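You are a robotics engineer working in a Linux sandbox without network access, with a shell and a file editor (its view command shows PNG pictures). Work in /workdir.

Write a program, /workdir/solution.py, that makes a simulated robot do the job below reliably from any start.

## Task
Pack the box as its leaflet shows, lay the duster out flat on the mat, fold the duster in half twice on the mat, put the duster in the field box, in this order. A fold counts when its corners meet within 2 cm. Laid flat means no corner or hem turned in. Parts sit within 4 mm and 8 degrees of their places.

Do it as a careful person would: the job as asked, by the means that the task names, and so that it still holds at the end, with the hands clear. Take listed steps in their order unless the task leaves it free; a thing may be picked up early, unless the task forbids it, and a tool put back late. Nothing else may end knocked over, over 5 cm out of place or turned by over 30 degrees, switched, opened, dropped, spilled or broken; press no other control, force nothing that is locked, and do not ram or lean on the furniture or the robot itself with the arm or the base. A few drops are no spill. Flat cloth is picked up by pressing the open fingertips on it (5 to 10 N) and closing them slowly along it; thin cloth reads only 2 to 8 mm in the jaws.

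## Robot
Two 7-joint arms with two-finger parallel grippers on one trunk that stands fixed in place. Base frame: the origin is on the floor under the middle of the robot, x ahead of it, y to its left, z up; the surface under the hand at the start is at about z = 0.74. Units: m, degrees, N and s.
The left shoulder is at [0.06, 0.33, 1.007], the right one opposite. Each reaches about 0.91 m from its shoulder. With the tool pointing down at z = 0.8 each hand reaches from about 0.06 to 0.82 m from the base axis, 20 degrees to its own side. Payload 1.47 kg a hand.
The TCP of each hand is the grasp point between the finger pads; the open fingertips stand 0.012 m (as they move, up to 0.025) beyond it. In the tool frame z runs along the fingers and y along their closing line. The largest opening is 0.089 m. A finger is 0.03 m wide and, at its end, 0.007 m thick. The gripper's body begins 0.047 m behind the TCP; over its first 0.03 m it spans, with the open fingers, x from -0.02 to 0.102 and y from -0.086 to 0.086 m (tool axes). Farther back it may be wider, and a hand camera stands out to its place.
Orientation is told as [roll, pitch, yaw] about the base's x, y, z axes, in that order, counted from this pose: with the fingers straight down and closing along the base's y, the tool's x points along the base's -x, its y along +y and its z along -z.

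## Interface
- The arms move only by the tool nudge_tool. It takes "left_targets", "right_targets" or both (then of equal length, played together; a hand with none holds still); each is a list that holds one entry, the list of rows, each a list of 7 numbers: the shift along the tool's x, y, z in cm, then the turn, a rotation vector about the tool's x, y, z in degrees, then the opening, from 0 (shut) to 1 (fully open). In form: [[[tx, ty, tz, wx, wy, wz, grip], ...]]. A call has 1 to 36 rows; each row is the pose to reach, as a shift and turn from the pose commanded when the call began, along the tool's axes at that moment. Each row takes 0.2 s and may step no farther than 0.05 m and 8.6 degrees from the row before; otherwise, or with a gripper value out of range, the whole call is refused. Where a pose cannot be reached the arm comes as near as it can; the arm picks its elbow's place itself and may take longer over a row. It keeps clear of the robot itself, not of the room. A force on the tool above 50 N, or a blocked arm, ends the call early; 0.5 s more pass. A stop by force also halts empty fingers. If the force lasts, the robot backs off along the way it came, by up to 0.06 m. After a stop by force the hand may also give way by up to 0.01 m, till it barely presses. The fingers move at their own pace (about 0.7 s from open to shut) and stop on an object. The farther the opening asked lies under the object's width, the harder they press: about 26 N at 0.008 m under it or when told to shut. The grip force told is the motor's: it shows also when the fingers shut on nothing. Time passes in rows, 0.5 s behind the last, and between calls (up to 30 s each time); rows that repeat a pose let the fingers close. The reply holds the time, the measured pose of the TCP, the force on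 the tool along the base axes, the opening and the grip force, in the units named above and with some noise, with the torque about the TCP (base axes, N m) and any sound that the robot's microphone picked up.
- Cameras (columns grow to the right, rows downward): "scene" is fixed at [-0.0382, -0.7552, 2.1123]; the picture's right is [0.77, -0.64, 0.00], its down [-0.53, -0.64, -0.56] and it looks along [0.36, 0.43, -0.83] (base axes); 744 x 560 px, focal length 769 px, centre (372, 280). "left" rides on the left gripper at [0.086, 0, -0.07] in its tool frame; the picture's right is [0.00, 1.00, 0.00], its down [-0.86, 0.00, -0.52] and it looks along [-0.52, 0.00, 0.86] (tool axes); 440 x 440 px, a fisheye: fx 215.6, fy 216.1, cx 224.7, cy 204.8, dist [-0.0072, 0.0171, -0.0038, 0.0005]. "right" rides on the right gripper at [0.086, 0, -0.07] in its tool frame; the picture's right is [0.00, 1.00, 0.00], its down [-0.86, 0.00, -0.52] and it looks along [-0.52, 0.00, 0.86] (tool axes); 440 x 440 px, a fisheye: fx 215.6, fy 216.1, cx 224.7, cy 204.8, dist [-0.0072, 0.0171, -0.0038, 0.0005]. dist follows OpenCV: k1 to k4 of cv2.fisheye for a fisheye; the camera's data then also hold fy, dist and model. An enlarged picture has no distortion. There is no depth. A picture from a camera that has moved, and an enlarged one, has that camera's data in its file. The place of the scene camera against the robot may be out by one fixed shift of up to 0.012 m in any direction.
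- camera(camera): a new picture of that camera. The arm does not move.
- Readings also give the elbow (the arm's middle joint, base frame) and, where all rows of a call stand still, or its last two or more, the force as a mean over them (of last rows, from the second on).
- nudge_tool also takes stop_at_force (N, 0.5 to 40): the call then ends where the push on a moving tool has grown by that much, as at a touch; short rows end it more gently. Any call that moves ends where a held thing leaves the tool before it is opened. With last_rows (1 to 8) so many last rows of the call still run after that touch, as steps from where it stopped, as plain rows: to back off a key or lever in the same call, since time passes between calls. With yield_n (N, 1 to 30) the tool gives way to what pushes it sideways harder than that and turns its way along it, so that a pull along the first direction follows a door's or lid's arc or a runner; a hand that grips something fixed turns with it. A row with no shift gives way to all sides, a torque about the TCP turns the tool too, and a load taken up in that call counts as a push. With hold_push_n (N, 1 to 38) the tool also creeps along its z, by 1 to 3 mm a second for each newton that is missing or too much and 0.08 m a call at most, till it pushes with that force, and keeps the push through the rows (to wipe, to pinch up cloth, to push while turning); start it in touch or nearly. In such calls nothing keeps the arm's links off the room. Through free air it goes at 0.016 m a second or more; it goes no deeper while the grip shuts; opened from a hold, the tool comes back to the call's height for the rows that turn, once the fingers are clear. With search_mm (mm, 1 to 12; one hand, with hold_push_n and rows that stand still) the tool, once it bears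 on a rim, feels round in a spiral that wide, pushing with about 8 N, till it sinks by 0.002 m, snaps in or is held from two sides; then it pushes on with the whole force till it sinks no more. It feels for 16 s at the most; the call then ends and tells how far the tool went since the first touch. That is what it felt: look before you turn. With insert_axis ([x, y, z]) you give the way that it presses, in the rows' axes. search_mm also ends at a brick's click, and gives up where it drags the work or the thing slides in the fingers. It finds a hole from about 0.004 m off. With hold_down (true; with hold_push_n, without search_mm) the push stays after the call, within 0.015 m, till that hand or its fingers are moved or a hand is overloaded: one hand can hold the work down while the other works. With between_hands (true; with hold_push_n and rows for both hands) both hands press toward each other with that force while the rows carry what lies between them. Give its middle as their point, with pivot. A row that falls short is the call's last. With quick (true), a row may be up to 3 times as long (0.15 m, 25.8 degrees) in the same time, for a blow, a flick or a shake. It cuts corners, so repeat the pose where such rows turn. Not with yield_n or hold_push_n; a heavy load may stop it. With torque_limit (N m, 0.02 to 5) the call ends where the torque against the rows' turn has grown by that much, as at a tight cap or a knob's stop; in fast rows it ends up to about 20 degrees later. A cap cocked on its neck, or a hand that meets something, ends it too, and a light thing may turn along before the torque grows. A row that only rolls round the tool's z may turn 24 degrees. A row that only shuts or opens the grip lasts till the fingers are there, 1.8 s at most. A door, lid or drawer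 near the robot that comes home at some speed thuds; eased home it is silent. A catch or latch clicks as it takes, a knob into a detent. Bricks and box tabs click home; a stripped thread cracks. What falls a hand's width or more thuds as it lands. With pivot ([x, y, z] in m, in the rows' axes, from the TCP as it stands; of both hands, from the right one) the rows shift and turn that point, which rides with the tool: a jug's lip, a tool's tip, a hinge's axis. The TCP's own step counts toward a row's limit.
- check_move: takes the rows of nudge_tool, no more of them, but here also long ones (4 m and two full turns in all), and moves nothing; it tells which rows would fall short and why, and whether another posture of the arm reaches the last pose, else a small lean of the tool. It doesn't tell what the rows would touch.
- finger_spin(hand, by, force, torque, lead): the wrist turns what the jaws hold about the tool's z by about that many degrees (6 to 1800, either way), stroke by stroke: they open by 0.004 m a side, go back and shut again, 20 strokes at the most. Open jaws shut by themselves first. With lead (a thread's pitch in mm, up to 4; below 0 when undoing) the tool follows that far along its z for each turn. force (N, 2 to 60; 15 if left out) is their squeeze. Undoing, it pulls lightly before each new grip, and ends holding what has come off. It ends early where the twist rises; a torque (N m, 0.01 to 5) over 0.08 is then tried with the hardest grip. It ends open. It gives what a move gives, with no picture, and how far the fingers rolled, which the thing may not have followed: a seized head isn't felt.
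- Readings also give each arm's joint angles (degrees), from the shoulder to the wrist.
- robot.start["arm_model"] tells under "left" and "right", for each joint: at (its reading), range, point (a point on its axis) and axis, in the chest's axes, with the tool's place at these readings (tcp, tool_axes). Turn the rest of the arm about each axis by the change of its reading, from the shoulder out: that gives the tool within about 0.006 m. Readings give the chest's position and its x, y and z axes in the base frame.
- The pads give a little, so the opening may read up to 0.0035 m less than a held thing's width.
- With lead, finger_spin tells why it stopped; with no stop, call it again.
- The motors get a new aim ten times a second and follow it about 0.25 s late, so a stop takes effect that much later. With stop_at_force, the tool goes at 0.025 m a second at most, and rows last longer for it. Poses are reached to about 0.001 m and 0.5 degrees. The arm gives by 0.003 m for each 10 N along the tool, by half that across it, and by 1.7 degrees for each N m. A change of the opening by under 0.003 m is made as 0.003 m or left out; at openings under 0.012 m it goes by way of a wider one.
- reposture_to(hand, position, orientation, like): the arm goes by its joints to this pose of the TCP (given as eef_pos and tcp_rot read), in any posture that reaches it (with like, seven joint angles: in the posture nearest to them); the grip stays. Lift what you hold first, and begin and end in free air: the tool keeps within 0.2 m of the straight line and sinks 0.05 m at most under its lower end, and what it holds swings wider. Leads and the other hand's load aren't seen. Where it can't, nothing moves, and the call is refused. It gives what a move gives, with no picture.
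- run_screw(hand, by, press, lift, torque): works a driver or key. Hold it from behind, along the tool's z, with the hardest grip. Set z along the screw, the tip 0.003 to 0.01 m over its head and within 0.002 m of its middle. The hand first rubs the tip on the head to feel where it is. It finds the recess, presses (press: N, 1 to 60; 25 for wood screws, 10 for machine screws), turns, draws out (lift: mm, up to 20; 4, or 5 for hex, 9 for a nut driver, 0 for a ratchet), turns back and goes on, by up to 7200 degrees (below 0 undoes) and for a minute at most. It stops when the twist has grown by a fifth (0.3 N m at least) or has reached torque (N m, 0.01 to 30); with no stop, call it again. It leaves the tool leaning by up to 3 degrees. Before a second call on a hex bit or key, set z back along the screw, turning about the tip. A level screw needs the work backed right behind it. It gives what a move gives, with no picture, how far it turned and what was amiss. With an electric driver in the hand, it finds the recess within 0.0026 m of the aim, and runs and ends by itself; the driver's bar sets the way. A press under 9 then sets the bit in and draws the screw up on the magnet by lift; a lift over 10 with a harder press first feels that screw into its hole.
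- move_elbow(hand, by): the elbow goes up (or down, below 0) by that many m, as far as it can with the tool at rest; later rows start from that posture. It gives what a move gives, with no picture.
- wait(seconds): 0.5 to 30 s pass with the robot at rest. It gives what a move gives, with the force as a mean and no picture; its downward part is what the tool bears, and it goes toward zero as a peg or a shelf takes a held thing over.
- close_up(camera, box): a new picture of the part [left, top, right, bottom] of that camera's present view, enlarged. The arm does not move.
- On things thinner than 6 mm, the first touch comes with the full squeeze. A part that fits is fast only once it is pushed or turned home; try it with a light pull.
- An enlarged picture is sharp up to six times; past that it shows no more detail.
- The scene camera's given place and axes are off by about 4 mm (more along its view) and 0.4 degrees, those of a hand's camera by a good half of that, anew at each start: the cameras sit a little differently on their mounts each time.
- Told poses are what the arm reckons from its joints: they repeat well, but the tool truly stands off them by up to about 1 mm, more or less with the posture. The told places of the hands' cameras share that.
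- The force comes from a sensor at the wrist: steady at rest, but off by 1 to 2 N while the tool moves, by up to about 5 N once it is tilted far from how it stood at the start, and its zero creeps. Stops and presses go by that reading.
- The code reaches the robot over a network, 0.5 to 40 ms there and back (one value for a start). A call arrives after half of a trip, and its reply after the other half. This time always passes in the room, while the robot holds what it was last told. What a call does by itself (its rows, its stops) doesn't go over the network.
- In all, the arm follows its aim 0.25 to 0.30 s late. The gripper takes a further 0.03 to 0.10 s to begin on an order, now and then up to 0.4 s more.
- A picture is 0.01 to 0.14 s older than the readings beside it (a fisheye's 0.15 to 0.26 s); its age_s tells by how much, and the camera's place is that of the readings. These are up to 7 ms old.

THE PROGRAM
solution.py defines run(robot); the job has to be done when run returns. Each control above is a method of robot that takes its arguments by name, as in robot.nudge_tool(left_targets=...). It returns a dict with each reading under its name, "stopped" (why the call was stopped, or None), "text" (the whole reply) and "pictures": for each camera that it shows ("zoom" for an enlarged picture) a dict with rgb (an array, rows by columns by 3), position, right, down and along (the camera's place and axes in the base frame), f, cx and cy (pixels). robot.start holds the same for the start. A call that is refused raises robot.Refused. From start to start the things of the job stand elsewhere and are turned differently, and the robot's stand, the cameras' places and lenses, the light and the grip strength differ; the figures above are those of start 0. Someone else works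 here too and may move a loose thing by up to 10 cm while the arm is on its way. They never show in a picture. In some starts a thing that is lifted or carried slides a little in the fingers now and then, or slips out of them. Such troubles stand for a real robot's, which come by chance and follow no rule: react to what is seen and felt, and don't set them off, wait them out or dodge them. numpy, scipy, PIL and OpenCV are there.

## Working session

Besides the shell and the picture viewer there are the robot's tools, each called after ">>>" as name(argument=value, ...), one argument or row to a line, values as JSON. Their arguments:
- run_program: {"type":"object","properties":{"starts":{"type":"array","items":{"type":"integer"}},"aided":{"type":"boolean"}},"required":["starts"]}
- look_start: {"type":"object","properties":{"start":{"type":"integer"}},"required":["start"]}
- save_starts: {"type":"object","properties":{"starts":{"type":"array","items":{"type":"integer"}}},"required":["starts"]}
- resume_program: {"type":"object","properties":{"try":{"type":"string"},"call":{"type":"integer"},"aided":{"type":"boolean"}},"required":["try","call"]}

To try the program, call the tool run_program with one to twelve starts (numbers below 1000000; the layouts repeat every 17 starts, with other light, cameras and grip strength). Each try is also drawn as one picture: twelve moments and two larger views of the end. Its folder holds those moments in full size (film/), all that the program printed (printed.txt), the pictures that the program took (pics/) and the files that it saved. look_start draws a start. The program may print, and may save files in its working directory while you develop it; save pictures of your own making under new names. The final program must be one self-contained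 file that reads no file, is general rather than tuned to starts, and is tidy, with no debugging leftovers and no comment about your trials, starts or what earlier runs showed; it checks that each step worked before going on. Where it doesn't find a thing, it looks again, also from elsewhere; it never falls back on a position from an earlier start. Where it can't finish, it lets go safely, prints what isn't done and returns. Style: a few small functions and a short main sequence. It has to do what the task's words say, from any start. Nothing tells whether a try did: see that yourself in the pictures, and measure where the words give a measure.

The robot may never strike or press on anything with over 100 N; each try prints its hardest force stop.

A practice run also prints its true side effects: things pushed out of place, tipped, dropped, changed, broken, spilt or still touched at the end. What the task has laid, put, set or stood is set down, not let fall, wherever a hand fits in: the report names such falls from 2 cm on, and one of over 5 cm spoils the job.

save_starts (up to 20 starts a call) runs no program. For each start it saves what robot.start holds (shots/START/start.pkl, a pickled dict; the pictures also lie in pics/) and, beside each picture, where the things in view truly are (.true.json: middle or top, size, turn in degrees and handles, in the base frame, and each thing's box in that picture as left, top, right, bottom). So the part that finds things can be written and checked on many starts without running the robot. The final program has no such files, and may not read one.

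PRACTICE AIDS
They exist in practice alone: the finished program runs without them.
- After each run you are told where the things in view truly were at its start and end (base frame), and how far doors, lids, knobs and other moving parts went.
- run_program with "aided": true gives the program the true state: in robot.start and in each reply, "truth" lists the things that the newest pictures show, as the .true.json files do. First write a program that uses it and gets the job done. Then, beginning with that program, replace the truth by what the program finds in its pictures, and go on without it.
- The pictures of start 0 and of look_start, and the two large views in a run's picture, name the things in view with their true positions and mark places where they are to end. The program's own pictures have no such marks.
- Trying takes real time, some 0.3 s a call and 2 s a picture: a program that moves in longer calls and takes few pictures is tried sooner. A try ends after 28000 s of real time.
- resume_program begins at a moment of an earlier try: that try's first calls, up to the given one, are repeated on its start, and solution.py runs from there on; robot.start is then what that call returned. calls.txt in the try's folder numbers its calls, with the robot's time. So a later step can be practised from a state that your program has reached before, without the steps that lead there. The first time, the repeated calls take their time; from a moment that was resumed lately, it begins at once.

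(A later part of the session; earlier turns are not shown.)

```bash
cd /workdir; wc -l dev/*.py | tail -50; cat dev/core.py; cat dev/main_pack.py dev/main_drop.py dev/guard.py dev/mk.sh dev/debug.py
```

```text
    30 dev/t_box5.py
    13 dev/t_cal.py
    23 dev/t_col.py
    15 dev/t_det.py
    17 dev/t_det2.py
    27 dev/t_fall.py
    23 dev/t_glue.py
    19 dev/t_held.py
     9 dev/t_keep.py
     8 dev/t_mat.py
    10 dev/t_mat2.py
    21 dev/t_part.py
    17 dev/t_plan.py
    18 dev/t_plan2.py
    18 dev/t_rec.py
    19 dev/t_sc.py
    17 dev/t_sc2.py
    20 dev/t_slot.py
    22 dev/t_sv.py
    30 dev/t_sv2.py
    17 dev/t_sv3.py
    21 dev/t_wb.py
    10 dev/t_x.py
    10 dev/tile.py
    20 dev/tools.py
    43 dev/x.py
    52 dev/x1.py
   112 dev/x10.py
   103 dev/x11.py
    24 dev/x12.py
    33 dev/x13.py
    48 dev/x14.py
    36 dev/x15.py
    40 dev/x16.py
    38 dev/x17.py
    42 dev/x18.py
    38 dev/x19.py
    31 dev/x2.py
    41 dev/x20.py
    39 dev/x21.py
    42 dev/x22.py
    10 dev/x23.py
    53 dev/x3.py
    52 dev/x4.py
    70 dev/x5.py
    45 dev/x6.py
    62 dev/x7.py
    67 dev/x8.py
    78 dev/x9.py
  6929 total
import itertools

import numpy as np
import cv2
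from scipy import ndimage, optimize
from scipy.spatial.transform import Rotation as Rot

TABLE = 0.74
HANDS = ('left', 'right')
SIDE = {'left': 1, 'right': -1}
OTHER = {'left': 'right', 'right': 'left'}
SHOULDER = {'left': np.array([0.06, 0.33, 1.007]), 'right': np.array([0.06, -0.33, 1.007])}
FULL_OPEN = 0.0887
TOOL_DOWN = np.diag([-1.0, 1.0, -1.0])
LOW = TABLE + 0.024                 # height of the TCP with the shut fingertips on the table
UP = np.array([0, 0, 1, 0, 0, 0, 0.0])


class Trouble(Exception):
    """A step could not be done."""


def note(*words):
    pass


def unit(deg):
    return np.array([np.cos(np.radians(deg)), np.sin(np.radians(deg))])


def bearing(v):
    return float(np.degrees(np.arctan2(v[1], v[0])))


def wrap(deg, period=360):
    return (deg + period / 2) % period - period / 2


def dist(a, b):
    return float(np.linalg.norm(np.asarray(a) - np.asarray(b)))


def square(centre, half, z=TABLE):
    return [[centre[0] + a * half[0], centre[1] + b * half[1], z] for a in (-1, 0, 1) for b in (-1, 0, 1)]


def retreat(opening):
    """How far the fingertips draw back as they open."""
    return 0.013 * opening ** 3


def orient(yaw, lean=(0, 0)):
    """Tool axes for a yaw and a lean (degrees, the level direction in which the fingers point)."""
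    tilt = Rot.from_rotvec([lean[1], -lean[0], 0], degrees=True)
    return (tilt * Rot.from_euler('z', yaw, degrees=True)).as_matrix() @ TOOL_DOWN


def angles(axes):
    """The yaw and the lean of these tool axes."""
    z = axes[:, 2]
    lean = unit(bearing(z)) * np.degrees(np.arccos(np.clip(-z[2], -1, 1)))
    return -bearing((orient(0, lean).T @ axes)[:, 0]), lean


def azimuth(hand, p):
    return bearing(np.asarray(p[:2]) - SHOULDER[hand][:2])


def wrist_span(hand, p, lean=(0, 0)):
    """Distance from the shoulder to the wrist; the arm is straight at 0.649 m."""
    z = orient(0, lean)[:, 2]
    w = np.asarray(p) - 0.247 * z - SHOULDER[hand]
    return np.hypot(w @ z, np.linalg.norm(w - (w @ z) * z) - 0.076)


def pose(p, yaw, lean=(0, 0), grip=0.0):
    return np.array([*p, yaw, *lean, grip], float)


def reaching(hand, p, yaw, grip=0.0):
    """A pose that leans as much as the arm needs: outward when far away, inward when high and close to the shoulder."""
    out = unit(azimuth(hand, p))
    far = next((a for a in range(0, 80, 2) if wrist_span(hand, p, out * a) < 0.63), 80)
    close = np.clip(200 * (0.38 - dist(p[:2], SHOULDER[hand][:2])), 0, 25) * np.clip((p[2] - 0.8) / 0.15, 0, 1)
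    return pose(p, yaw, out * (far or -close), grip)


def wrist_turn(hand, p, yaw):
    """How far the last joint stands from its middle; it ends at about 170 degrees."""
    return abs(yaw - azimuth(hand, p) - 180)


def hull(q):
    """Level corners of the gripper's body and camera at a pose."""
    shape = np.array([[-0.025, 0.088], [0.03, 0.088], [0.105, 0.03], [0.105, -0.03], [0.03, -0.088], [-0.025, -0.088]])
    return q[:2] + shape @ [-unit(q[3]), unit(q[3] + 90)]


class Arms:
    """Moves the hands through poses [x, y, z, yaw, lean x, lean y, grip]; yaw counts whole turns of the wrist."""

    def __init__(self, robot):
        self.robot = robot
        self.state = robot.start
        self.grip = {h: min(1.0, self.width(h) / FULL_OPEN) for h in HANDS}

    def pos(self, hand):
        return np.array(self.state[hand + '_eef_pos'], float)

    def axes(self, hand):
        return Rot.from_euler('xyz', self.state[hand + '_tcp_rot'], degrees=True).as_matrix() @ TOOL_DOWN

    def force(self, hand):
        return np.array(self.state[hand + '_force'], float)

    def width(self, hand):
        return self.state[hand + '_gripper_width']

    def now(self, hand):
        yaw, lean = angles(self.axes(hand))
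        guess = azimuth(hand, self.pos(hand)) + 180 + SIDE[hand] * self.state[hand + '_joint angles'][6]
        return pose(self.pos(hand), guess + wrap(yaw - guess), lean, self.grip[hand])

    def but(self, hand, p=None, yaw=None, lean=None, grip=None):
        """The present pose with some of its parts changed."""
        q = self.now(hand)
        for part, value in ((slice(0, 3), p), (3, yaw), (slice(4, 6), lean), (6, grip)):
            if value is not None:
                q[part] = value
        return q

    def send(self, rows, **options):
        for hand, poses in rows.items():
            p, axes = self.pos(hand), self.axes(hand)
            options[hand + '_targets'] = [[
                np.r_[axes.T @ (q[:3] - p) * 100,
                      Rot.from_matrix(axes.T @ orient(q[3], q[4:6])).as_rotvec(degrees=True),
                      np.clip(q[6], 0, 1)].tolist() for q in poses]]
            self.grip[hand] = poses[-1][6]
        self.state = self.robot.nudge_tool(**options)
        note('sent', self.state, len(poses))

    def move(self, ways, step=0.045, turn=8.0, **options):
        """Plays lists of waypoints, one list a hand, together. Tells whether all hands arrived."""
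        if options.get('quick'):
            step, turn = 2 * step, 2.5 * turn
        rows = {h: [self.now(h)] for h in ways}
        for k in range(max(len(w) for w in ways.values())):
            legs = {h: (rows[h][-1], w[min(k, len(w) - 1)]) for h, w in ways.items()}
            n = max(max(dist(a[:3], b[:3]) / step, np.linalg.norm(a[3:6] - b[3:6]) / turn * 1.05, 1) for a, b in legs.values())
            n = int(np.ceil(n))
            for h, (a, b) in legs.items():
                rows[h] += [a + (b - a) * i / n for i in range(1, n + 1)]
        rows = {h: r[1:] for h, r in rows.items()}
        while True:
            n = min(next((i for i, q in enumerate(r[:36]) if np.linalg.norm(q[3:6] - self.now(h)[3:6]) > 165), 36)
                    for h, r in rows.items())
            part = {h: r[:n] for h, r in rows.items()}
            rows = {h: r[n:] for h, r in rows.items()}
            self.send(part, **options)
            if self.state['stopped'] or any(dist(self.pos(h), r[-1][:3]) > 0.012 for h, r in part.items()):
                note('short', {h: (self.now(h), r[-1]) for h, r in part.items()})
                return False
            if not any(rows.values()):
                return True

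    def aim_camera(self, poses):
        """Goes quickly to these poses and rests there, since a picture is older than the readings."""
        return self.move({h: [q] * 3 for h, q in poses.items()}, quick=True)

    def picture(self, camera):
        reply = self.robot.camera(camera=camera)
        note('picture', reply)
        return reply['pictures'][camera]

    def zoom(self, camera, points):
        """An enlarged picture that just holds these points."""
        cam = lens(self, camera)
        uv = project(cam, np.asarray(points, float))
        size = np.array(cam['rgb'].shape[1::-1])
        lo, hi = np.clip(uv.min(0), 0, size - 20), np.clip(uv.max(0), 20, size)
        reply = self.robot.close_up(camera=camera, box=[int(v) for v in (*lo, *np.maximum(hi, lo + 19))])
        note('picture', reply)
        return reply['pictures']['zoom']


def lens(arms, camera):
    """The camera's data at the present pose, good enough to aim an enlargement."""
    cam = dict(arms.robot.start['pictures'][camera])
    if camera != 'scene':
        axes = arms.axes(camera)
        cam.update(position=arms.pos(camera) + axes @ [0.086, 0, -0.07], right=axes[:, 1],
                   down=axes @ [-0.855, 0, -0.518], along=axes @ [-0.518, 0, 0.855])
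    return cam


def project(pic, points):
    d = np.asarray(points, float) - pic['position']
    x, y, z = d @ pic['right'], d @ pic['down'], d @ pic['along']
    if pic.get('model') == 'fisheye':
        r = np.hypot(x, y) + 1e-12
        t = np.arctan2(r, z)
        scale = t * np.polyval([*pic['dist'][::-1], 1], t * t) / r
    else:
        scale = 1 / np.maximum(z, 1e-3)
    return np.stack([pic['cx'] + pic['f'] * scale * x, pic['cy'] + pic.get('fy', pic['f']) * scale * y], -1)


def sample(pic, points, image=None):
    """The picture's colours at a grid of points in space; black outside the picture."""
    uv = (project(pic, points) - 0.5).astype(np.float32)
    return cv2.remap(pic['rgb'] if image is None else image, uv[..., 0], uv[..., 1], cv2.INTER_LINEAR)


class Plan:
    """A level grid; rows run along x and columns along y."""

    def __init__(self, centre, half, z=TABLE, res=0.001):
        self.res, self.origin = res, np.asarray(centre[:2]) - half
        n = np.round(2 * np.broadcast_to(half, 2) / res).astype(int)
        x, y = np.meshgrid(*(self.origin[i] + res * np.arange(n[i]) for i in (0, 1)), indexing='ij')
        self.points = np.dstack([x, y, np.full_like(x, z)])

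    def xy(self, pixels):
        """Base coordinates of (column, row) pixels."""
        return self.origin + self.res * np.asarray(pixels, float)[..., ::-1]


CAP = 190
def run(robot):
    arms = Arms(robot)
    mat = locate_mat(arms)
    note('MAT', mat)
    arms.move({'left': [Duster(arms, mat).parked('left')]}, quick=True)
    p = Packer(arms, mat)
    p.pack()
    print('packed', p.packed)


CAP = 900
def run(robot):
    arms = Arms(robot)
    mat = locate_mat(arms)
    arms.move({'left': [Duster(arms, mat).parked('left')]}, quick=True)
    p = Packer(arms, mat)
    p.locate_box()
    K = {k.name: k for k, _ in SLOTS}
    rng = np.random.default_rng(variant(robot, 1000))
    done = []
    def things():
        p.view(put(p.box, [0.165, -0.01, 0])[:2], 1.14)
        return [t for t in _things(robot.camera(camera='right')) if t['name'] in K and 'centre' in t]
    for n in range(4):
        T = things()
        p.loose = [(K[t['name']], frame(*t['centre'][:2], t['yaw'])) for t in T if t['tilt'] < 5]
        C = [(k, pl, g) for k, pl in p.loose if pl[0, 3] > 0.53 for g in [max(p.grips(k, pl), key=lambda o: o[0], default=None)] if g]
        if not C:
            break
        kind, place, (_, grip) = C[rng.integers(len(C))]
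        try:
            p.take(grip, place)
            q = arms.now('right')
            i = [k for k, _ in SLOTS].index(kind) + (kind is PACK) * rng.integers(2)
            t = rng.choice([0.2, 0.5, 0.8, 1.0, 1.1])
            xy = q[:2] + t * (p.slot(i)[:2, 3] - q[:2]) + rng.normal(0, 0.006, 2)
            up = q + 0.145 * UP
            end = pose([*xy, q[2] + (0.08 if t > 0.9 else rng.uniform(0.08, 0.145))], q[3] + (90 - q[3]) * rng.uniform(0, 1), rng.normal(0, 6, 2), q[6])
            p.go([up, np.r_[xy, up[2], end[3:]], end])
            arms.send({'right': [arms.but('right', grip=q[6] + 0.35)] * 3})
            p.grip = None
            p.go([arms.but('right', [*xy, 1.05], lean=(0, 0))])
        except Trouble as e:
            note('TROUBLE', e); p.let_go()
    p.locate_box()
    T = things()
    note('FINAL', [(t['name'], t['centre'], t['tilt']) for t in T])
    for r, (centre, yaw) in enumerate([(put(p.box, [0.225, -0.01, 0])[:2], 90), (put(p.box, [0.06, 0, 0])[:2], 90), (put(p.box, [0.2, 0, 0])[:2], 270)]):
        p.view(centre - [0.06 * (r != 1), 0], 1.14, yaw)
        keep(f'survey{r}', p.look(square(centre, (0.15, 0.21), 0.82)), arms)
        for j, d in enumerate([(-0.07, -0.1), (0.07, -0.1), (-0.07, 0.1), (0.07, 0.1)]):
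            if r != 1:
                keep(f'tile{r}{j}', p.look(square(centre + d, (0.13, 0.15), 0.76)), arms)
    yaws = [270, 90]
    for j, t in enumerate(T):
        c = np.array(t['centre'][:2]) + rng.normal(0, 0.008, 2)
        if 0.2 < c[0] < 0.75 and (t['tilt'] > 4 or c[0] < 0.53):
            for yaw in yaws:
                arms.aim_camera({'right': reaching('right', [*c, 0.97], yaw, 1)})
                keep(f'close{j}', p.look(square(c, (0.085, 0.085), 0.77)), arms)
                _KEPT[-1]['what'] = t
            yaws = yaws[::-1]
    _KEPT[0]['box'] = p.box
    _pickle.dump(_KEPT, open('data.pkl', 'wb'))


_run = run
def run(robot):
    try:
        _run(robot)
    except Exception:
        import traceback
        note(traceback.format_exc())
        print('EXC', traceback.format_exc().strip().split('\n')[-1][:100])
cd /workdir; cat dev/core.py dev/debug.py dev/see.py dev/fit.py dev/models.py dev/pack.py dev/cloth.py dev/$1 dev/guard.py > solution.py; python3 -m py_compile solution.py
import time as _time
np.set_printoptions(precision=3, suppress=True, linewidth=250)
_T0 = _time.time()
_LOG = open('log.txt', 'w')
def _things(r):
    t = r.get('truth')
    return [] if t is None else t['things'] if isinstance(t, dict) else t
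def _find(r, name):
    return [t for t in _things(r) if t['name'] == name]
_n = [0]
def note(*w):
    if w[0] == 'sent':
        r = w[1]
        extra = [l[:150] for l in r['text'].split('\n') if not l.startswith(('time_s', 'left_', 'right_', 'chest', 'left joints allow', 'right joints allow', 'stops so far'))]
        s = f"  [{_time.time()-_T0:.0f}s sim {r['time_s']}] {w[2]} rows " + ' | '.join(f"{h[0]} {r[h+'_eef_pos']} {r[h+'_tcp_rot']} F {r[h+'_force']} w {r[h+'_gripper_width']} e {np.round(r[h+'_elbow'],2).tolist()} q7 {r[h+'_joint angles'][6]:.0f}" for h in HANDS) + (f'\n  NOTE {extra}' if extra else '')
    elif w[0] == 'picture':
        d = _find(w[1], 'duster')
        s = "  picture" + (f" TRUTH {d[0]['own_corners']} open {d[0]['lies_open']} top {d[0]['top_z']}" if d else '')
    else:
        s = ' '.join(str(v) for v in w)
    _LOG.write(s + '\n'); _LOG.flush()
def show(name, im):
    _n[0] += 1
    cv2.imwrite(f'dbg{_n[0]:02d}_{name}.png', im[..., ::-1] if im.ndim == 3 else im)
def resumed(robot):
    if 'left' not in (robot.start.get('pictures') or {}):
        pics = {c: robot.camera(camera=c)['pictures'][c] for c in HANDS}
        robot.start['pictures'] = pics
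def jaws(arms, h, name, r=0.045):
    A = arms.axes(h); p = arms.pos(h)
    pts = [p + A @ [0, b * r, 0.015 + c * r] for b in (-1, 1) for c in (-1, 1)]
    cam = lens(arms, h); uv = project(cam, np.array([p + A @ [0, 0, 0.015]]))[0]; k = int(r / 0.12 * 216)
    reply = arms.robot.close_up(camera=h, box=[int(np.clip(v, 0, 440)) for v in (uv[0] - k, uv[1] - k, uv[0] + k, uv[1] + k)])
    note('picture', reply)
    show(name + h[0], reply['pictures']['zoom']['rgb'])
def spot(arms, h, p, name, r=0.05):
    pic = arms.zoom(h, [[p[0] + a * r, p[1] + b * r, TABLE] for a in (-1, 1) for b in (-1, 1)])
    show(name + h[0], pic['rgb'])
def draw(o, marks=(), rect=None):
    im = o.image.copy()
    px = lambda p: tuple(int(v) for v in ((np.asarray(p[:2]) - o.plan.origin) / o.plan.res)[::-1])
    for p in marks:
        cv2.circle(im, px(p), 7, (255, 0, 0), 2)
    if rect is not None:
        for p in rect.corners():
            cv2.circle(im, px(p), 2, (0, 0, 255), -1)
    return im[::-1, ::-1]
def variant(robot, n, salt=0):
    return int(abs(np.asarray(robot.start['pictures']['scene']['position']).sum()) * 1e4 // (1 + 6 * salt)) % n
def layout(robot):
    T = {0: [0.694, 0.086], 1: [0.592, 0.066], 2: [0.619, 0.193], 3: [0.666, 0.005], 4: [0.688, 0.021], 5: [0.691, 0.079], 6: [0.652, 0.01], 7: [0.58, 0.056], 8: [0.673, 0.103], 9: [0.575, 0.004], 10: [0.607, 0.083], 11: [0.612, 0.044], 13: [0.625, 0.031], 14: [0.607, 0.072], 15: [0.614, 0.017], 16: [0.622, 0.074]}
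    c = _find(robot.start, 'duster')[0]['centre'][:2]
    return min(T, key=lambda k: dist(T[k], c))
def truth_of(arms):
    return _find(arms.robot.close_up(camera='left', box=[0, 0, 440, 440]), 'duster') or _find(arms.robot.close_up(camera='right', box=[0, 0, 440, 440]), 'duster')
def report(d, o, rect, name):
    C = sorted(rect.corners(), key=lambda c: (c[0] < rect.centre[0], c[1] < rect.centre[1]))
    show(name, draw(o, rect=rect)[40:640, 60:660])
    T = truth_of(d.arms)
    note('REPORT', name, round(d.arms.state['time_s']), 's share', round(o.area / DUSTER.prod(), 3), 'off', round(1000 * abs(rect.outside(o.rim)).max()), 'gaps', [round(1000 * dist(c, o.nearest(c))) for c in C],
         *(('true', [round(1000 * min(dist(c, t[:2]) for t in T[0]['own_corners'])) - 6 for c in C], T[0]['lies_open'], T[0]['top_z']) if T else ()))
def meet(arms, name, rect=None):
    T = truth_of(arms)
    if T:
        C = np.array(T[0]['own_corners']); D = np.linalg.norm(C[:, None] - C, axis=2) * 1000
        note('STAGE', name, round(arms.state['time_s']), 's', *(() if rect is None else (rect.size.round(3),)), 'd', sorted(int(v) for v in D[np.triu_indices(4, 1)] if v < 200), 'top', T[0]['top_z'], 'open', T[0]['lies_open'])
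        note('corners', name, C.tolist())
def side(arms, name, hands=HANDS, box=(125, 110, 325, 310)):
    ims = []
    for h in hands:
        reply = arms.robot.close_up(camera=h, box=list(box))
        ims.append(reply['pictures']['zoom']['rgb'])
    T = _find(reply, 'duster')
    note('SIDE', name, {h: arms.width(h) for h in HANDS}, T and T[0]['own_corners'])
    show(name, np.hstack(ims))
import pickle as _pickle
_KEPT = []
_LAST = [[]]
_note0 = note
def note(*w):
    if w[0] == 'picture':
        _LAST[0] = _things(w[1])
    _note0(*w)
def keep(name, pic, arms):
    _KEPT.append(dict(name=name, pic={k: v for k, v in pic.items() if not (isinstance(v, np.ndarray) and v.ndim == 2)}, pos=arms.pos('right'), axes=arms.axes('right'), width=arms.width('right'), things=_LAST[0], time=arms.state['time_s']))
    _pickle.dump(_KEPT, open('data.pkl', 'wb'))
def truth_near(kind, place):
    T = [t for t in _LAST[0] if t['name'] == kind.name]
    if not T:
        return None
    c = put(place, [0, 0, kind.size[2] / 2])
    t = min(T, key=lambda t: dist(t['centre'], c))
    return 'true-est', np.round((t['centre'] - c) * 1000, 1).tolist(), 'yaw', 0 if kind.round else round(wrap(t['yaw'] - bearing(place[:, 0]), 180 if kind is PACK else 360), 1), 'tilt', t['tilt']
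```

```bash
cd /workdir; cat dev/pack.py
```

```text
# ---------------------------------------------------------------- packing the box

HOVER = 0.93                        # height of the TCP with the fingertips over the tallest part
SLIDE = 0.02                        # how far a part may slide down in the jaws
SUNK = FOAM_TOP - BOX_FLOOR
SPOTS = [(-0.12, -0.14), (-0.18, 0.13), (-0.08, 0.05), (-0.08, 0.16), (-0.2, -0.02)]    # on the mat, for changing a grip or making room


def hand_place(q):
    """The hand at a pose, as a place whose z runs from the fingertips to the wrist and whose x points away from the camera."""
    return np.r_[np.c_[orient(q[3], q[4:6]) @ TOOL_DOWN, q[:3]], [[0, 0, 0, 1]]]


def tips(width):
    """How far the fingertips stand beyond the TCP."""
    return LOW - TABLE - retreat(width / FULL_OPEN)


def backed(q, by):
    """A pose drawn back along the fingers."""
    return np.r_[put(hand_place(q), [0, 0, by]), q[3:]]


def clearance(q, points):
    """The least gap between the hand at a pose and these points."""
    u, v, rise = put(np.linalg.inv(hand_place(q)), points).T
    rise, half = rise + tips(q[6] * FULL_OPEN), q[6] * FULL_OPEN / 2
    fingers = [abs(u) - 0.0175, 0.9 * (abs(v) - half - 0.007 - 0.47 * rise), -rise]
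    body = [u - 0.025, -u - 0.105, abs(v) - 0.088, 0.79 * abs(v) - 0.61 * u - 0.088, 0.07 - rise]
    return min(np.max(fingers, 0).min(), np.max(body, 0).min())


class Grip:
    """A hold on a part: the place of the hand in the part's axes, and the width between the jaws."""

    def __init__(self, kind, hand):
        self.kind, self.hand = kind, hand
        self.width = kind.size[int(abs(hand[1, 1]) > 0.7)]
        self.fits = upright(hand) and (kind.round or abs(hand[1, 1]) > 0.7 and (kind is PACK or hand[0, 0] < 0))
        self.squeeze = 0.005 if kind.round else 0.008

    def pose(self, place, gap=None):
        """The hand's pose with the part at this place, and the jaws shut on it or this much wider."""
        hand = place @ self.hand
        yaw, lean = angles(hand[:3, :3] @ TOOL_DOWN)
        ahead = azimuth('right', hand[:3, 3])
        return pose(hand[:3, 3], ahead + (yaw - ahead) % 360, lean, (self.width + (gap or -self.squeeze)) / FULL_OPEN)

    def place(self, q):
        """Where the part is with the hand at this pose."""
        return hand_place(q) @ np.linalg.inv(self.hand)

    def clearance(self, q, points):
        """The least gap between these points and the hand with its part."""
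        return min(clearance(q, points), self.kind.clearance(self.place(q), points))


def grip_at(kind, fingertips):
    """The grip with the fingertips at this place in the part's axes."""
    return Grip(kind, moved(fingertips, [0, 0, tips(Grip(kind, fingertips).width)]))


def grips_from_above(kind, place):
    """The grips on the upper end of a standing part or across a lying one, as (flaw, grip)."""
    if abs(place[2, 2]) > 0.7:
        end = np.eye(4) if upright(place) else moved(np.eye(4), 2 * kind.middle, [180, 0, 0])
        for turn, rise in itertools.product(range(0, 360, 10 if kind.round else 90), (0, 0.005, 0.01, 0.015)):
            grip = grip_at(kind, end @ frame(0, 0, turn, kind.hold + rise))
            yield 0.3 * rise + 0.01 * (not grip.fits), grip
    else:
        for turn, along, sink in itertools.product((0, 180), (0, -0.012, 0.012, -0.024, 0.024), (0.012, 0.004, -0.008)):
            middle = put(place, [0, 0, 0.45 * kind.shoulder + along])
            if put(place, kind.corners)[:, 2].max() - middle[2] + sink > 0.011 and (sink > 0 or not kind.round):
                fingertips = frame(*middle[:2], bearing(place[:, 2]) + turn, max(middle[2] - sink, TABLE + 0.003))
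                yield 0.1 * abs(along) - 0.3 * sink, grip_at(kind, np.linalg.inv(place) @ fingertips)


class Packer:
    def __init__(self, arms, mat):
        self.arms, self.mat, self.error, self.gains = arms, mat, np.zeros(6), np.ones(3)
        self.box, self.loose, self.packed, self.grip = None, [], 0, None
        self.suspect, self.failed = None, []
        # The backs of the signs on the next table.
        self.signs = np.array([[x, mat[1] - 0.69, z] for x in np.arange(0.2, 0.9, 0.01) for z in (0.76, 0.88, 1.005)])

    def slot(self, index):
        return moved(self.box, [FOAM_X, SLOTS[index][1], BOX_FLOOR], [0, 0, -90])

    def known(self):
        return self.loose + [(SLOTS[i][0], self.slot(i)) for i in range(self.packed)]

    def missing(self):
        kinds = [kind for kind, _ in SLOTS]
        return [kind for kind in dict.fromkeys(kinds) if kinds.count(kind) > sum(k is kind for k, _ in self.known())]

    def obstacles(self, but=None):
        walls = [put(self.box, beads(corners)) for corners, _ in RIM + FOAM + HOLES]
        return np.vstack([put(place, kind.skin) for kind, place in self.known() if place is not but] + walls + [self.signs])

    def go(self, poses, **options):
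        if not self.arms.move({'right': poses}, **options):
            raise Trouble('the hand was stopped on its way')

    # ---- looking

    def view(self, centre, height, yaw=90):
        self.arms.aim_camera({'right': reaching('right', [*(np.asarray(centre[:2]) - 0.05 * unit(yaw)), height], yaw, 1)})

    def look(self, points, error=None):
        pic = remounted(self.arms.zoom('right', points), self.error if error is None else error)
        return {**pic, 'rgb': np.uint8(np.clip(pic['rgb'] * self.gains, 0, 255))}

    def locate_box(self):
        """Finds the box, and from two opposite views its exact place and the error of the camera's mount."""
        stages = [(0.015, RIM + FOAM), (0.008, RIM + FOAM)] + [(reach, RIM + FOAM + HOLES) for reach in (0.004, 0.002, 0.001)]
        for centre in self.mat + [[0, -0.44], [-0.08, -0.55], [-0.08, -0.3]]:
            self.view(centre, 1.14)
            pic = self.look(square(centre, (0.3, 0.24)))
            box, self.gains = find_box(pic, centre), self.gains * colour_gains(pic)
            if box is not None:
                pics = []
                for yaw in (270, 90):
                    self.view(put(box, [FOAM_X, 0, 0]), 0.99, yaw)
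                    pics.append(self.look(square(box[:2, 3], (0.15, 0.14), TABLE + BOX[2]), np.zeros(6)))
                box, share, error = fit_box(pics, box, stages, calibrate=True)
                note('BOX', box[:2, 3] * 1000, round(bearing(box[:, 0]), 2), round(share, 2), error * [1e3, 1e3, 1e3, 1, 1, 1])  # debug
                if share > 0.3:
                    self.box, self.error = box, self.error if self.packed else error
                    return
        raise Trouble('the field box is not in sight')

    def may_rest(self, kind, centre, radius, in_slots):
        """A test whether a place is near this point, within reach, and clear of the foam and of the known parts."""
        to_foam, known = np.linalg.inv(moved(self.box, [FOAM_X, 0, 0])), [put(place, k.middle) for k, place in self.known()]

        def allowed(place):
            spine = put(place, np.outer(np.linspace(0, 2, 5), kind.middle))
            return (dist(spine[2, :2], centre[:2]) < radius and dist(spine[2, :2], SHOULDER['right'][:2]) < 0.69 and 0.2 < spine[2, 0] < 0.735
                    and (in_slots and upright(place) or (abs(put(to_foam, spine)) > [0.03, 0.125, FOAM_TOP - 0.01]).any(1).all())
                    and all(dist(spine[2], middle) > 0.022 for middle in known))
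        return allowed

    def explained(self):
        """The solids whose colours in a picture need no other part to explain them."""
        return [put(place, kind.corners) for kind, place in self.known()] + [put(self.box, corners) for corners, _ in HOLES]

    def examine(self, kind, middle):
        """Looks at a spot from two sides, and lists the part if it is there."""
        over, pics = [middle[0], max(middle[1], self.mat[1] - 0.59), 0.975], []
        for yaw in (90, 270) if self.arms.now('right')[3] < 180 else (270, 90):
            self.arms.aim_camera({'right': reaching('right', over, yaw, 0.6)})
            pics.append(self.look(square(middle, (0.095, 0.095), 0.785)))
            keep('examine', pics[-1], self.arms)  # debug
        score, place = find_in_space(pics, kind, self.may_rest(kind, middle, 0.06, True), self.explained())
        note('EXAMINE', kind.name, middle, round(score, 2), *(() if place is None else (put(place, kind.middle), 'tilt', round(np.degrees(np.arccos(place[2, 2]))), truth_near(kind, place))))  # debug
        if score > 0.62 and self.may_rest(kind, middle, 0.08, True)(place):
            flat = levelled(kind, place)
            self.loose.append((kind, flat if abs(put(flat, kind.corners) - put(place, kind.corners)).max() < 0.008 else place))

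    def survey(self):
        """Lists the parts that are not packed yet. While some are missing, it looks farther round, and for fallen ones."""
        self.loose, examined = [], []
        near, aside = (put(self.box, [0.165, -0.01, 0])[:2], 90), (self.mat + [-0.14, -0.03], 90)
        others = [(self.box[:2, 3], 90), (put(self.box, [0.2, -0.03, 0])[:2], 270), (self.mat + [0.08, -0.17], 270), (near[0] + [0.05, -0.1], 90)]
        for index, (centre, yaw) in enumerate([near, aside, near] + others + [aside]):
            self.view(centre, 1.14, yaw)
            pic = self.look(square(centre + [0.04, 0], (0.17, 0.22), 0.82))
            keep('survey', pic, self.arms)  # debug
            for kind in self.missing():
                found = find_standing(pic, kind, self.may_rest(kind, centre, 0.3, False))
                note('SURVEY', index, kind.name, [(round(s, 2), np.round(p[:2, 3] * 1000).tolist(), round(bearing(p[:, 0]))) for s, p in found if s > 0.4])  # debug
                for score, place in found:
                    if score > (0.72 if kind is CHECKER else 0.62) and kind is not self.suspect and kind in self.missing():
                        self.loose.append((kind, place))
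            for kind in self.missing() if index > 1 else ():
                for score, place in find_fallen(pic, kind, self.may_rest(kind, centre, 0.3, True), self.explained())[:20]:
                    middle = put(place, kind.middle)
                    fresh = all(dist(middle[:2], m[:2]) > 0.05 for k, m in examined if k is kind) and self.may_rest(kind, centre, 0.3, True)(place)
                    if fresh and score > (0.7 if kind is PACK else 0.5) - 0.04 * (index - 2) and kind in self.missing():
                        examined.append((kind, middle))
                        self.examine(kind, middle)
            if not self.missing():
                return

    def seated(self):
        """Whether the next slot holds its part."""
        kind, place = SLOTS[self.packed][0], self.slot(self.packed)
        q = pose([*place[:2, 3], HOVER + 0.01], bearing(self.box[:, 0]) + 90, grip=0.6)
        if dist(q[:3], self.arms.pos('right')) > 0.02:
            self.arms.aim_camera({'right': q})
        pic = self.look(put(place, prism(0.07, 0.07, SUNK, kind.size[2])))
        keep('placed', pic, self.arms)  # debug
        score = max(resemblance(pic, kind, moved(place, [x, y, 0]), SUNK)[0] for x in (-0.002, 0, 0.002) for y in (-0.002, 0, 0.002))
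        note('SEATED', kind.name, round(score, 2), truth_near(kind, place))  # debug
        return score > 0.6

    # ---- taking

    def grips(self, kind, place):
        """The ways to take a part, as (merit, grip)."""
        others = self.obstacles(but=place)
        others = np.vstack([others[np.linalg.norm(others[:, :2] - place[:2, 3], axis=1) < 0.25], [0, 0, 0]])
        for flaw, grip in grips_from_above(kind, place):
            q = grip.pose(place, 0.012)
            gap, strain = clearance(q, others), wrist_turn('right', q, q[3])
            failures = sum(dist(q[:3], f[:3]) < 0.01 and abs(q[3] - f[3]) < 30 for f in self.failed)
            if gap > 0.002 and strain < 166 and failures < 2:
                yield (min(gap, 0.012) - flaw - 0.00001 * abs(q[3] - 90) - 0.1 * max(0, hull(q)[:, 0].max() - 0.75)
                       - 0.0003 * max(0, strain - 150) - 0.005 * failures), grip

    def choose(self):
        """The part for the next slot or, if the fingers have no room there, a part beside it."""
        wanted = [(kind, place) for kind, place in self.loose if kind is SLOTS[self.packed][0]]
        if not wanted:
            raise Trouble('the next part is not in sight')
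        apart = [min(dist(put(place, kind.middle)[:2], put(w, k.middle)[:2]) for k, w in wanted) for kind, place in self.loose]
        options = [(merit - 0.02 * (not upright(place)) - 10 * d, (kind, place))
                   for d, (kind, place) in zip(apart, self.loose) if d < 0.15 for merit, _ in self.grips(kind, place)]
        return max(options, key=lambda option: option[0], default=(0, wanted[0]))[1]

    def inspect(self, kind, place, q):
        """Corrects a standing part's place by a close look from above this pose."""
        height = max(HOVER, *(put(p, k.corners)[:, 2].max() + 0.045 for k, p in self.loose))
        if self.arms.pos('right')[2] < 1:
            self.go([self.arms.now('right') + 0.06 * UP, pose([*q[:2], 0.99], q[3], grip=q[6])], quick=True)
        self.arms.aim_camera({'right': pose([*q[:2], height], q[3], grip=q[6])})
        pic = self.look(put(place, prism(0.07, 0.07, 0, kind.size[2])))
        keep('hover', pic, self.arms)  # debug
        score, seen = next(iter(find_standing(pic, kind, lambda p: dist(p[:2, 3], place[:2, 3]) < 0.03)), (0, place))
        note('HOVER', round(score, 2), np.round(seen[:2, 3] * 1000, 1), round(bearing(seen[:, 0]), 1), upright(seen), truth_near(kind, seen))  # debug
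        if score < 0.6:
            raise Trouble('the part is not where it was')
        place[:] = seen

    def approach(self, kind, place):
        """The grip for a part, or None. Over one that was only seen from afar, it hovers till a close look confirms its place."""
        arms, afar = self.arms, kind is not self.suspect and place[2, 2] > 0.999 and place[2, 3] < TABLE + 0.001
        for looks in range(5):
            def here(q):
                return looks > 0 and dist(q[:2], arms.pos('right')[:2]) < 0.015 and abs(q[3] - arms.now('right')[3]) < 25
            _, grip = max(self.grips(kind, place), key=lambda g: g[0] + 0.003 * here(g[1].pose(place)), default=(0, None))
            note('GRIP', kind.name, *(() if grip is None else (grip.fits, grip.pose(place), 'gap', round(clearance(grip.pose(place, 0.012), self.obstacles(but=place)), 4))))  # debug
            if grip is None or not afar or here(grip.pose(place)):
                break
            self.inspect(kind, place, grip.pose(place, 0.012))
        return grip

    def descend(self, q, last, force):
        """Goes to a pose from above, and feels its way over the last stretch along the fingers."""
        near = backed(q, last)
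        self.go([near + max(0, self.arms.pos('right')[2] - near[2]) * UP, near], step=0.035)
        self.arms.move({'right': [q]}, stop_at_force=force)

    def take(self, grip, place):
        arms, q = self.arms, grip.pose(place, 0.012)
        self.failed.append(q)
        self.descend(q, put(np.linalg.inv(hand_place(q)) @ place, grip.kind.corners)[:, 2].max() + tips(grip.width) + 0.008, 6)
        note('TAKE', 1000 * (arms.pos('right') - q[:3]), arms.force('right'))  # debug
        if dist(arms.pos('right'), q[:3]) > 0.007:
            raise Trouble('the fingers meet something')
        arms.send({'right': [arms.but('right', grip=grip.pose(place)[6])] * 2})
        self.grip = Grip(grip.kind, np.linalg.inv(place) @ hand_place(arms.now('right')))
        self.loose = [(k, p) for k, p in self.loose if p is not place]
        self.check_hold()
        self.failed.pop()

    def pull_clear(self, kind, place):
        """Slides or rolls a lying part sideways, into the open, under the shut fingertips."""
        things, middle = self.obstacles(but=place), put(place, [0, 0, 0.5 * kind.shoulder])
        sides = bearing(place[:, 2]) + np.array([90, -90])
        side = max(sides, key=lambda b: kind.clearance(frame(*0.03 * unit(b), 0, 0.03) @ place, things) + clearance(
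            pose([*(middle[:2] + 0.04 * unit(b)), LOW], b), things))
        top = np.r_[middle[:2] + 0.004 * unit(side), put(place, kind.corners)[:, 2].max() + tips(0) - 0.006]
        poses = [pose(top, azimuth('right', top) + (yaw - azimuth('right', top)) % 360) for yaw in (side, side + 180)]
        q = max(poses, key=lambda q: min(0.003, clearance(q, things)) - 0.001 * max(0, wrist_turn('right', q, q[3]) - 150))
        stroke, gain = (0.018, 0.009) if kind.round else (0.035, 0.035)
        for done in np.arange(0, 0.03, gain):
            self.descend(shifted(q, side, done), 0.018, 2)
            self.arms.send({'right': [shifted(self.arms.now('right'), side, t * stroke) for t in (0, 0.2, 0.4, 0.6, 0.8, 1, 1)]}, hold_push_n=4)
            note('PULL', self.arms.pos('right'), self.arms.force('right'))  # debug
            self.go([self.arms.now('right') + 0.012 * UP])
        self.let_go()

    def holding(self):
        return self.grip is not None and abs(self.arms.width('right') - self.grip.width) < 0.003

    def check_hold(self):
        if not self.holding():
            raise Trouble('the part is not in the jaws')

    # ---- putting

    def carry(self, goal):
        """Carries the part to a little above this pose, just high enough to clear what stands on the way even if it slides."""
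        start, things, goal = self.arms.now('right'), self.obstacles(), goal + (SLIDE + 0.01) * UP
        way = np.linspace(start, goal, 30)
        height = next((z for z in np.arange(max(start[2] + SLIDE, goal[2]), 1.04, 0.005)
                       if all(self.grip.clearance(q + (z - SLIDE - q[2]) * UP, things) > 0.008 for q in way)), 1.04)
        note('CARRY', round(height, 3))  # debug
        self.go([np.r_[q[:2], height, q[3:6], goal[6]] for q in (start, start, goal)] + [goal] * 3, step=0.04)
        self.check_hold()

    def regauge(self):
        """Sees how the upright part really sits in the jaws."""
        kind, q = self.grip.kind, self.arms.now('right')
        place = self.grip.place(q)
        pic = self.look(put(place, prism(0.06, 0.06, -0.03, kind.size[2])))
        keep('held', pic, self.arms)  # debug
        seen, score = fit_held(pic, kind, place)
        rel = np.linalg.inv(place) @ seen  # debug
        note('HELD', round(score, 2), rel[:3, 3] * 1000, Rot.from_matrix(rel[:3, :3]).as_rotvec(degrees=True), truth_near(kind, seen))  # debug
        if score > 0.6:
            self.grip = Grip(kind, np.linalg.inv(seen) @ hand_place(q))

    def lower(self, q, force):
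        """Goes down toward a pose till the part bears on something; returns the way that is left."""
        self.arms.move({'right': [q - 0.004 * UP]}, step=0.005, stop_at_force=force)
        note('DOWN', round(1000 * (self.arms.pos('right')[2] - q[2]), 1), self.arms.force('right'), self.arms.state['right_torque'])  # debug
        return self.arms.pos('right')[2] - q[2]

    def let_go(self):
        """Opens the jaws a little and draws the fingers out along their length."""
        arms = self.arms
        q, self.grip = arms.but('right', grip=min(1, (arms.width('right') + 0.012) / FULL_OPEN)), None
        back = backed(q, 0.045)
        high = back + max(0, HOVER + 0.01 - back[2]) * UP
        arms.send({'right': [q]})
        arms.move({'right': [back, high] + [pose(high[:3], q[3], grip=q[6])] * 2})

    def insert(self):
        arms, kind = self.arms, self.grip.kind
        self.grip = Grip(kind, frame(0, 0, 180, self.grip.hand[2, 3]))
        self.carry(self.grip.pose(self.slot(self.packed)) + (BOX[2] - BOX_FLOOR) * UP)
        pic = self.look(put(self.slot(self.packed), prism(0.16, 0.12, 0.03, 0.04)))
        keep('slot', pic, arms)  # debug
        box, share, _ = fit_box([pic], self.box, [(reach, RIM + FOAM + HOLES) for reach in (0.003, 0.0015, 0.001)])
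        note('SLOT', (put(box, [FOAM_X, SLOTS[self.packed][1], 0]) - self.slot(self.packed)[:3, 3])[:2] * 1000, round(bearing(box[:, 0]), 2), round(share, 2))  # debug
        if share < 0.38:
            raise Trouble('the box is not where it was')
        self.box = box
        self.regauge()
        q = self.grip.pose(self.slot(self.packed))
        self.go([q + (SUNK + 0.012) * UP, q + (SUNK + 0.006) * UP])
        if self.lower(q, 5) > SUNK - 0.008 and self.holding():
            arms.send({'right': [arms.now('right')] * 3}, hold_push_n=10, search_mm=4)
            note('SEARCH', 1000 * (arms.pos('right') - q[:3]), arms.force('right'), arms.state['right_torque'])  # debug
        if arms.pos('right')[2] - q[2] > SUNK - 0.008:
            raise Trouble('the part does not find its slot')
        self.let_go()

    def set_down(self, place, spots, turns, room=0.02):
        """Puts the part on the mat, tilted as at this place, at the spot and turn that leave room and spare the wrist."""
        grip, things = self.grip, self.obstacles()

        def resting(spot, turn):
            turned = frame(0, 0, turn) @ place
            corners = put(turned, grip.kind.corners)
            return frame(*(self.mat + spot - corners.mean(0)[:2]), 0, TABLE - corners[:, 2].min()) @ turned

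        def merit(place):
            q = grip.pose(place, 0.03)
            return min(room, grip.clearance(q, things)) - 0.001 * max(0, wrist_turn('right', q, q[3]) - 130)
        place = max((resting(spot, turn) for spot in spots for turn in turns), key=merit)
        self.carry(grip.pose(place))
        self.lower(grip.pose(place), 2.5)
        self.let_go()
        return place

    def set_aside(self, spots):
        """Puts the part on the mat; if it is upright, turned so that it can be taken as its slot needs it."""
        place = levelled(self.grip.kind, self.grip.place(self.arms.now('right')))
        self.set_down(place, spots, np.arange(-90, 90, 30) - bearing(place[:, 0 if abs(place[2, 2]) > 0.7 else 2]))

    def stand_up(self):
        """Lays the lying part on the mat, takes it aslant there and tips it upright."""
        kind, heading = self.grip.kind, azimuth('right', self.mat + SPOTS[0]) + 90
        place = levelled(kind, self.grip.place(self.arms.now('right')))
        middle = put(self.set_down(place, SPOTS, [heading - bearing(place[:, 2])], 0.08), kind.middle)
        listed = len(self.loose)
        self.examine(kind, middle)
        if len(self.loose) == listed or abs(self.loose[-1][1][2, 2]) > 0.3:
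            raise Trouble('the part does not lie where it was laid')
        place = self.loose[-1][1]
        tip = put(place, [0, 0, kind.hold - 0.012])
        aslant = moved(frame(*tip[:2], bearing(place[:, 2]), max(tip[2] - 0.003, TABLE + 0.014)), [0, 0, 0], [0, 50, 0])
        self.take(grip_at(kind, np.linalg.inv(place) @ aslant), place)
        self.go([self.grip.pose(place) + 0.07 * UP])
        self.set_down(np.eye(4), SPOTS, [heading + 90 - bearing(self.grip.hand[:, 1])], 0.08)

    def handle(self, kind, place):
        """Brings a part one step nearer to its slot, or out of the way. Tells whether it went into its slot."""
        grip = self.approach(kind, place)
        if grip is None:
            if abs(place[2, 2]) > 0.7:
                raise Trouble('the fingers have no room')
            self.pull_clear(kind, place)
            return False
        self.take(grip, place)
        if kind is not SLOTS[self.packed][0]:
            self.set_aside(SPOTS[1:])
        elif place[2, 2] < -0.7:
            self.set_down(moved(np.eye(4), [0, 0, 0], [0, 130, 0]), SPOTS, azimuth('right', self.mat + SPOTS[0]) + np.array([90, -90]), 0.08)
        elif not upright(place):
            self.stand_up()
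        elif not grip.fits:
            self.set_aside(SPOTS)
        else:
            self.insert()
            return True
        return False

    def recover(self):
        """After trouble, frees the hand and sees anew where the box is."""
        try:
            if self.holding():
                self.set_aside(SPOTS)
        except Trouble:
            pass
        self.let_go()
        self.locate_box()

    def pack(self):
        self.locate_box()
        for attempt in range(30):
            kind = SLOTS[self.packed][0]
            try:
                self.survey()
                kind, place = self.choose()
                self.packed += self.handle(kind, place) and self.seated()
                self.suspect = None if upright(place) else kind
            except Trouble as trouble:
                note('TROUBLE', trouble, [(t['name'][:6], t['centre'], t['tilt']) for t in _things(self.arms.robot.camera(camera='right')) if t['name'] == kind.name])  # debug
                self.recover()
                self.packed += self.seated()
                self.suspect = kind
            if self.arms.state['time_s'] > CAP: return  # debug
            if self.packed == len(SLOTS):
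                return
        raise Trouble('the box is not packed')


def locate_mat(arms):
    """The middle of the mat, as the left hand's camera sees it."""
    for centre, yaw in (([0.48, 0.07], 270), ([0.48, 0.07], 90), ([0.44, 0.15], 250), ([0.5, 0], 270)):
        arms.aim_camera({'left': reaching('left', [*(centre - 0.05 * unit(yaw)), 1.2], yaw, 1)})
        mat = find_mat(arms.zoom('left', square(centre, (0.32, 0.4))), centre)
        if mat is not None:
            return mat
    raise Trouble('the mat is not in sight')
```

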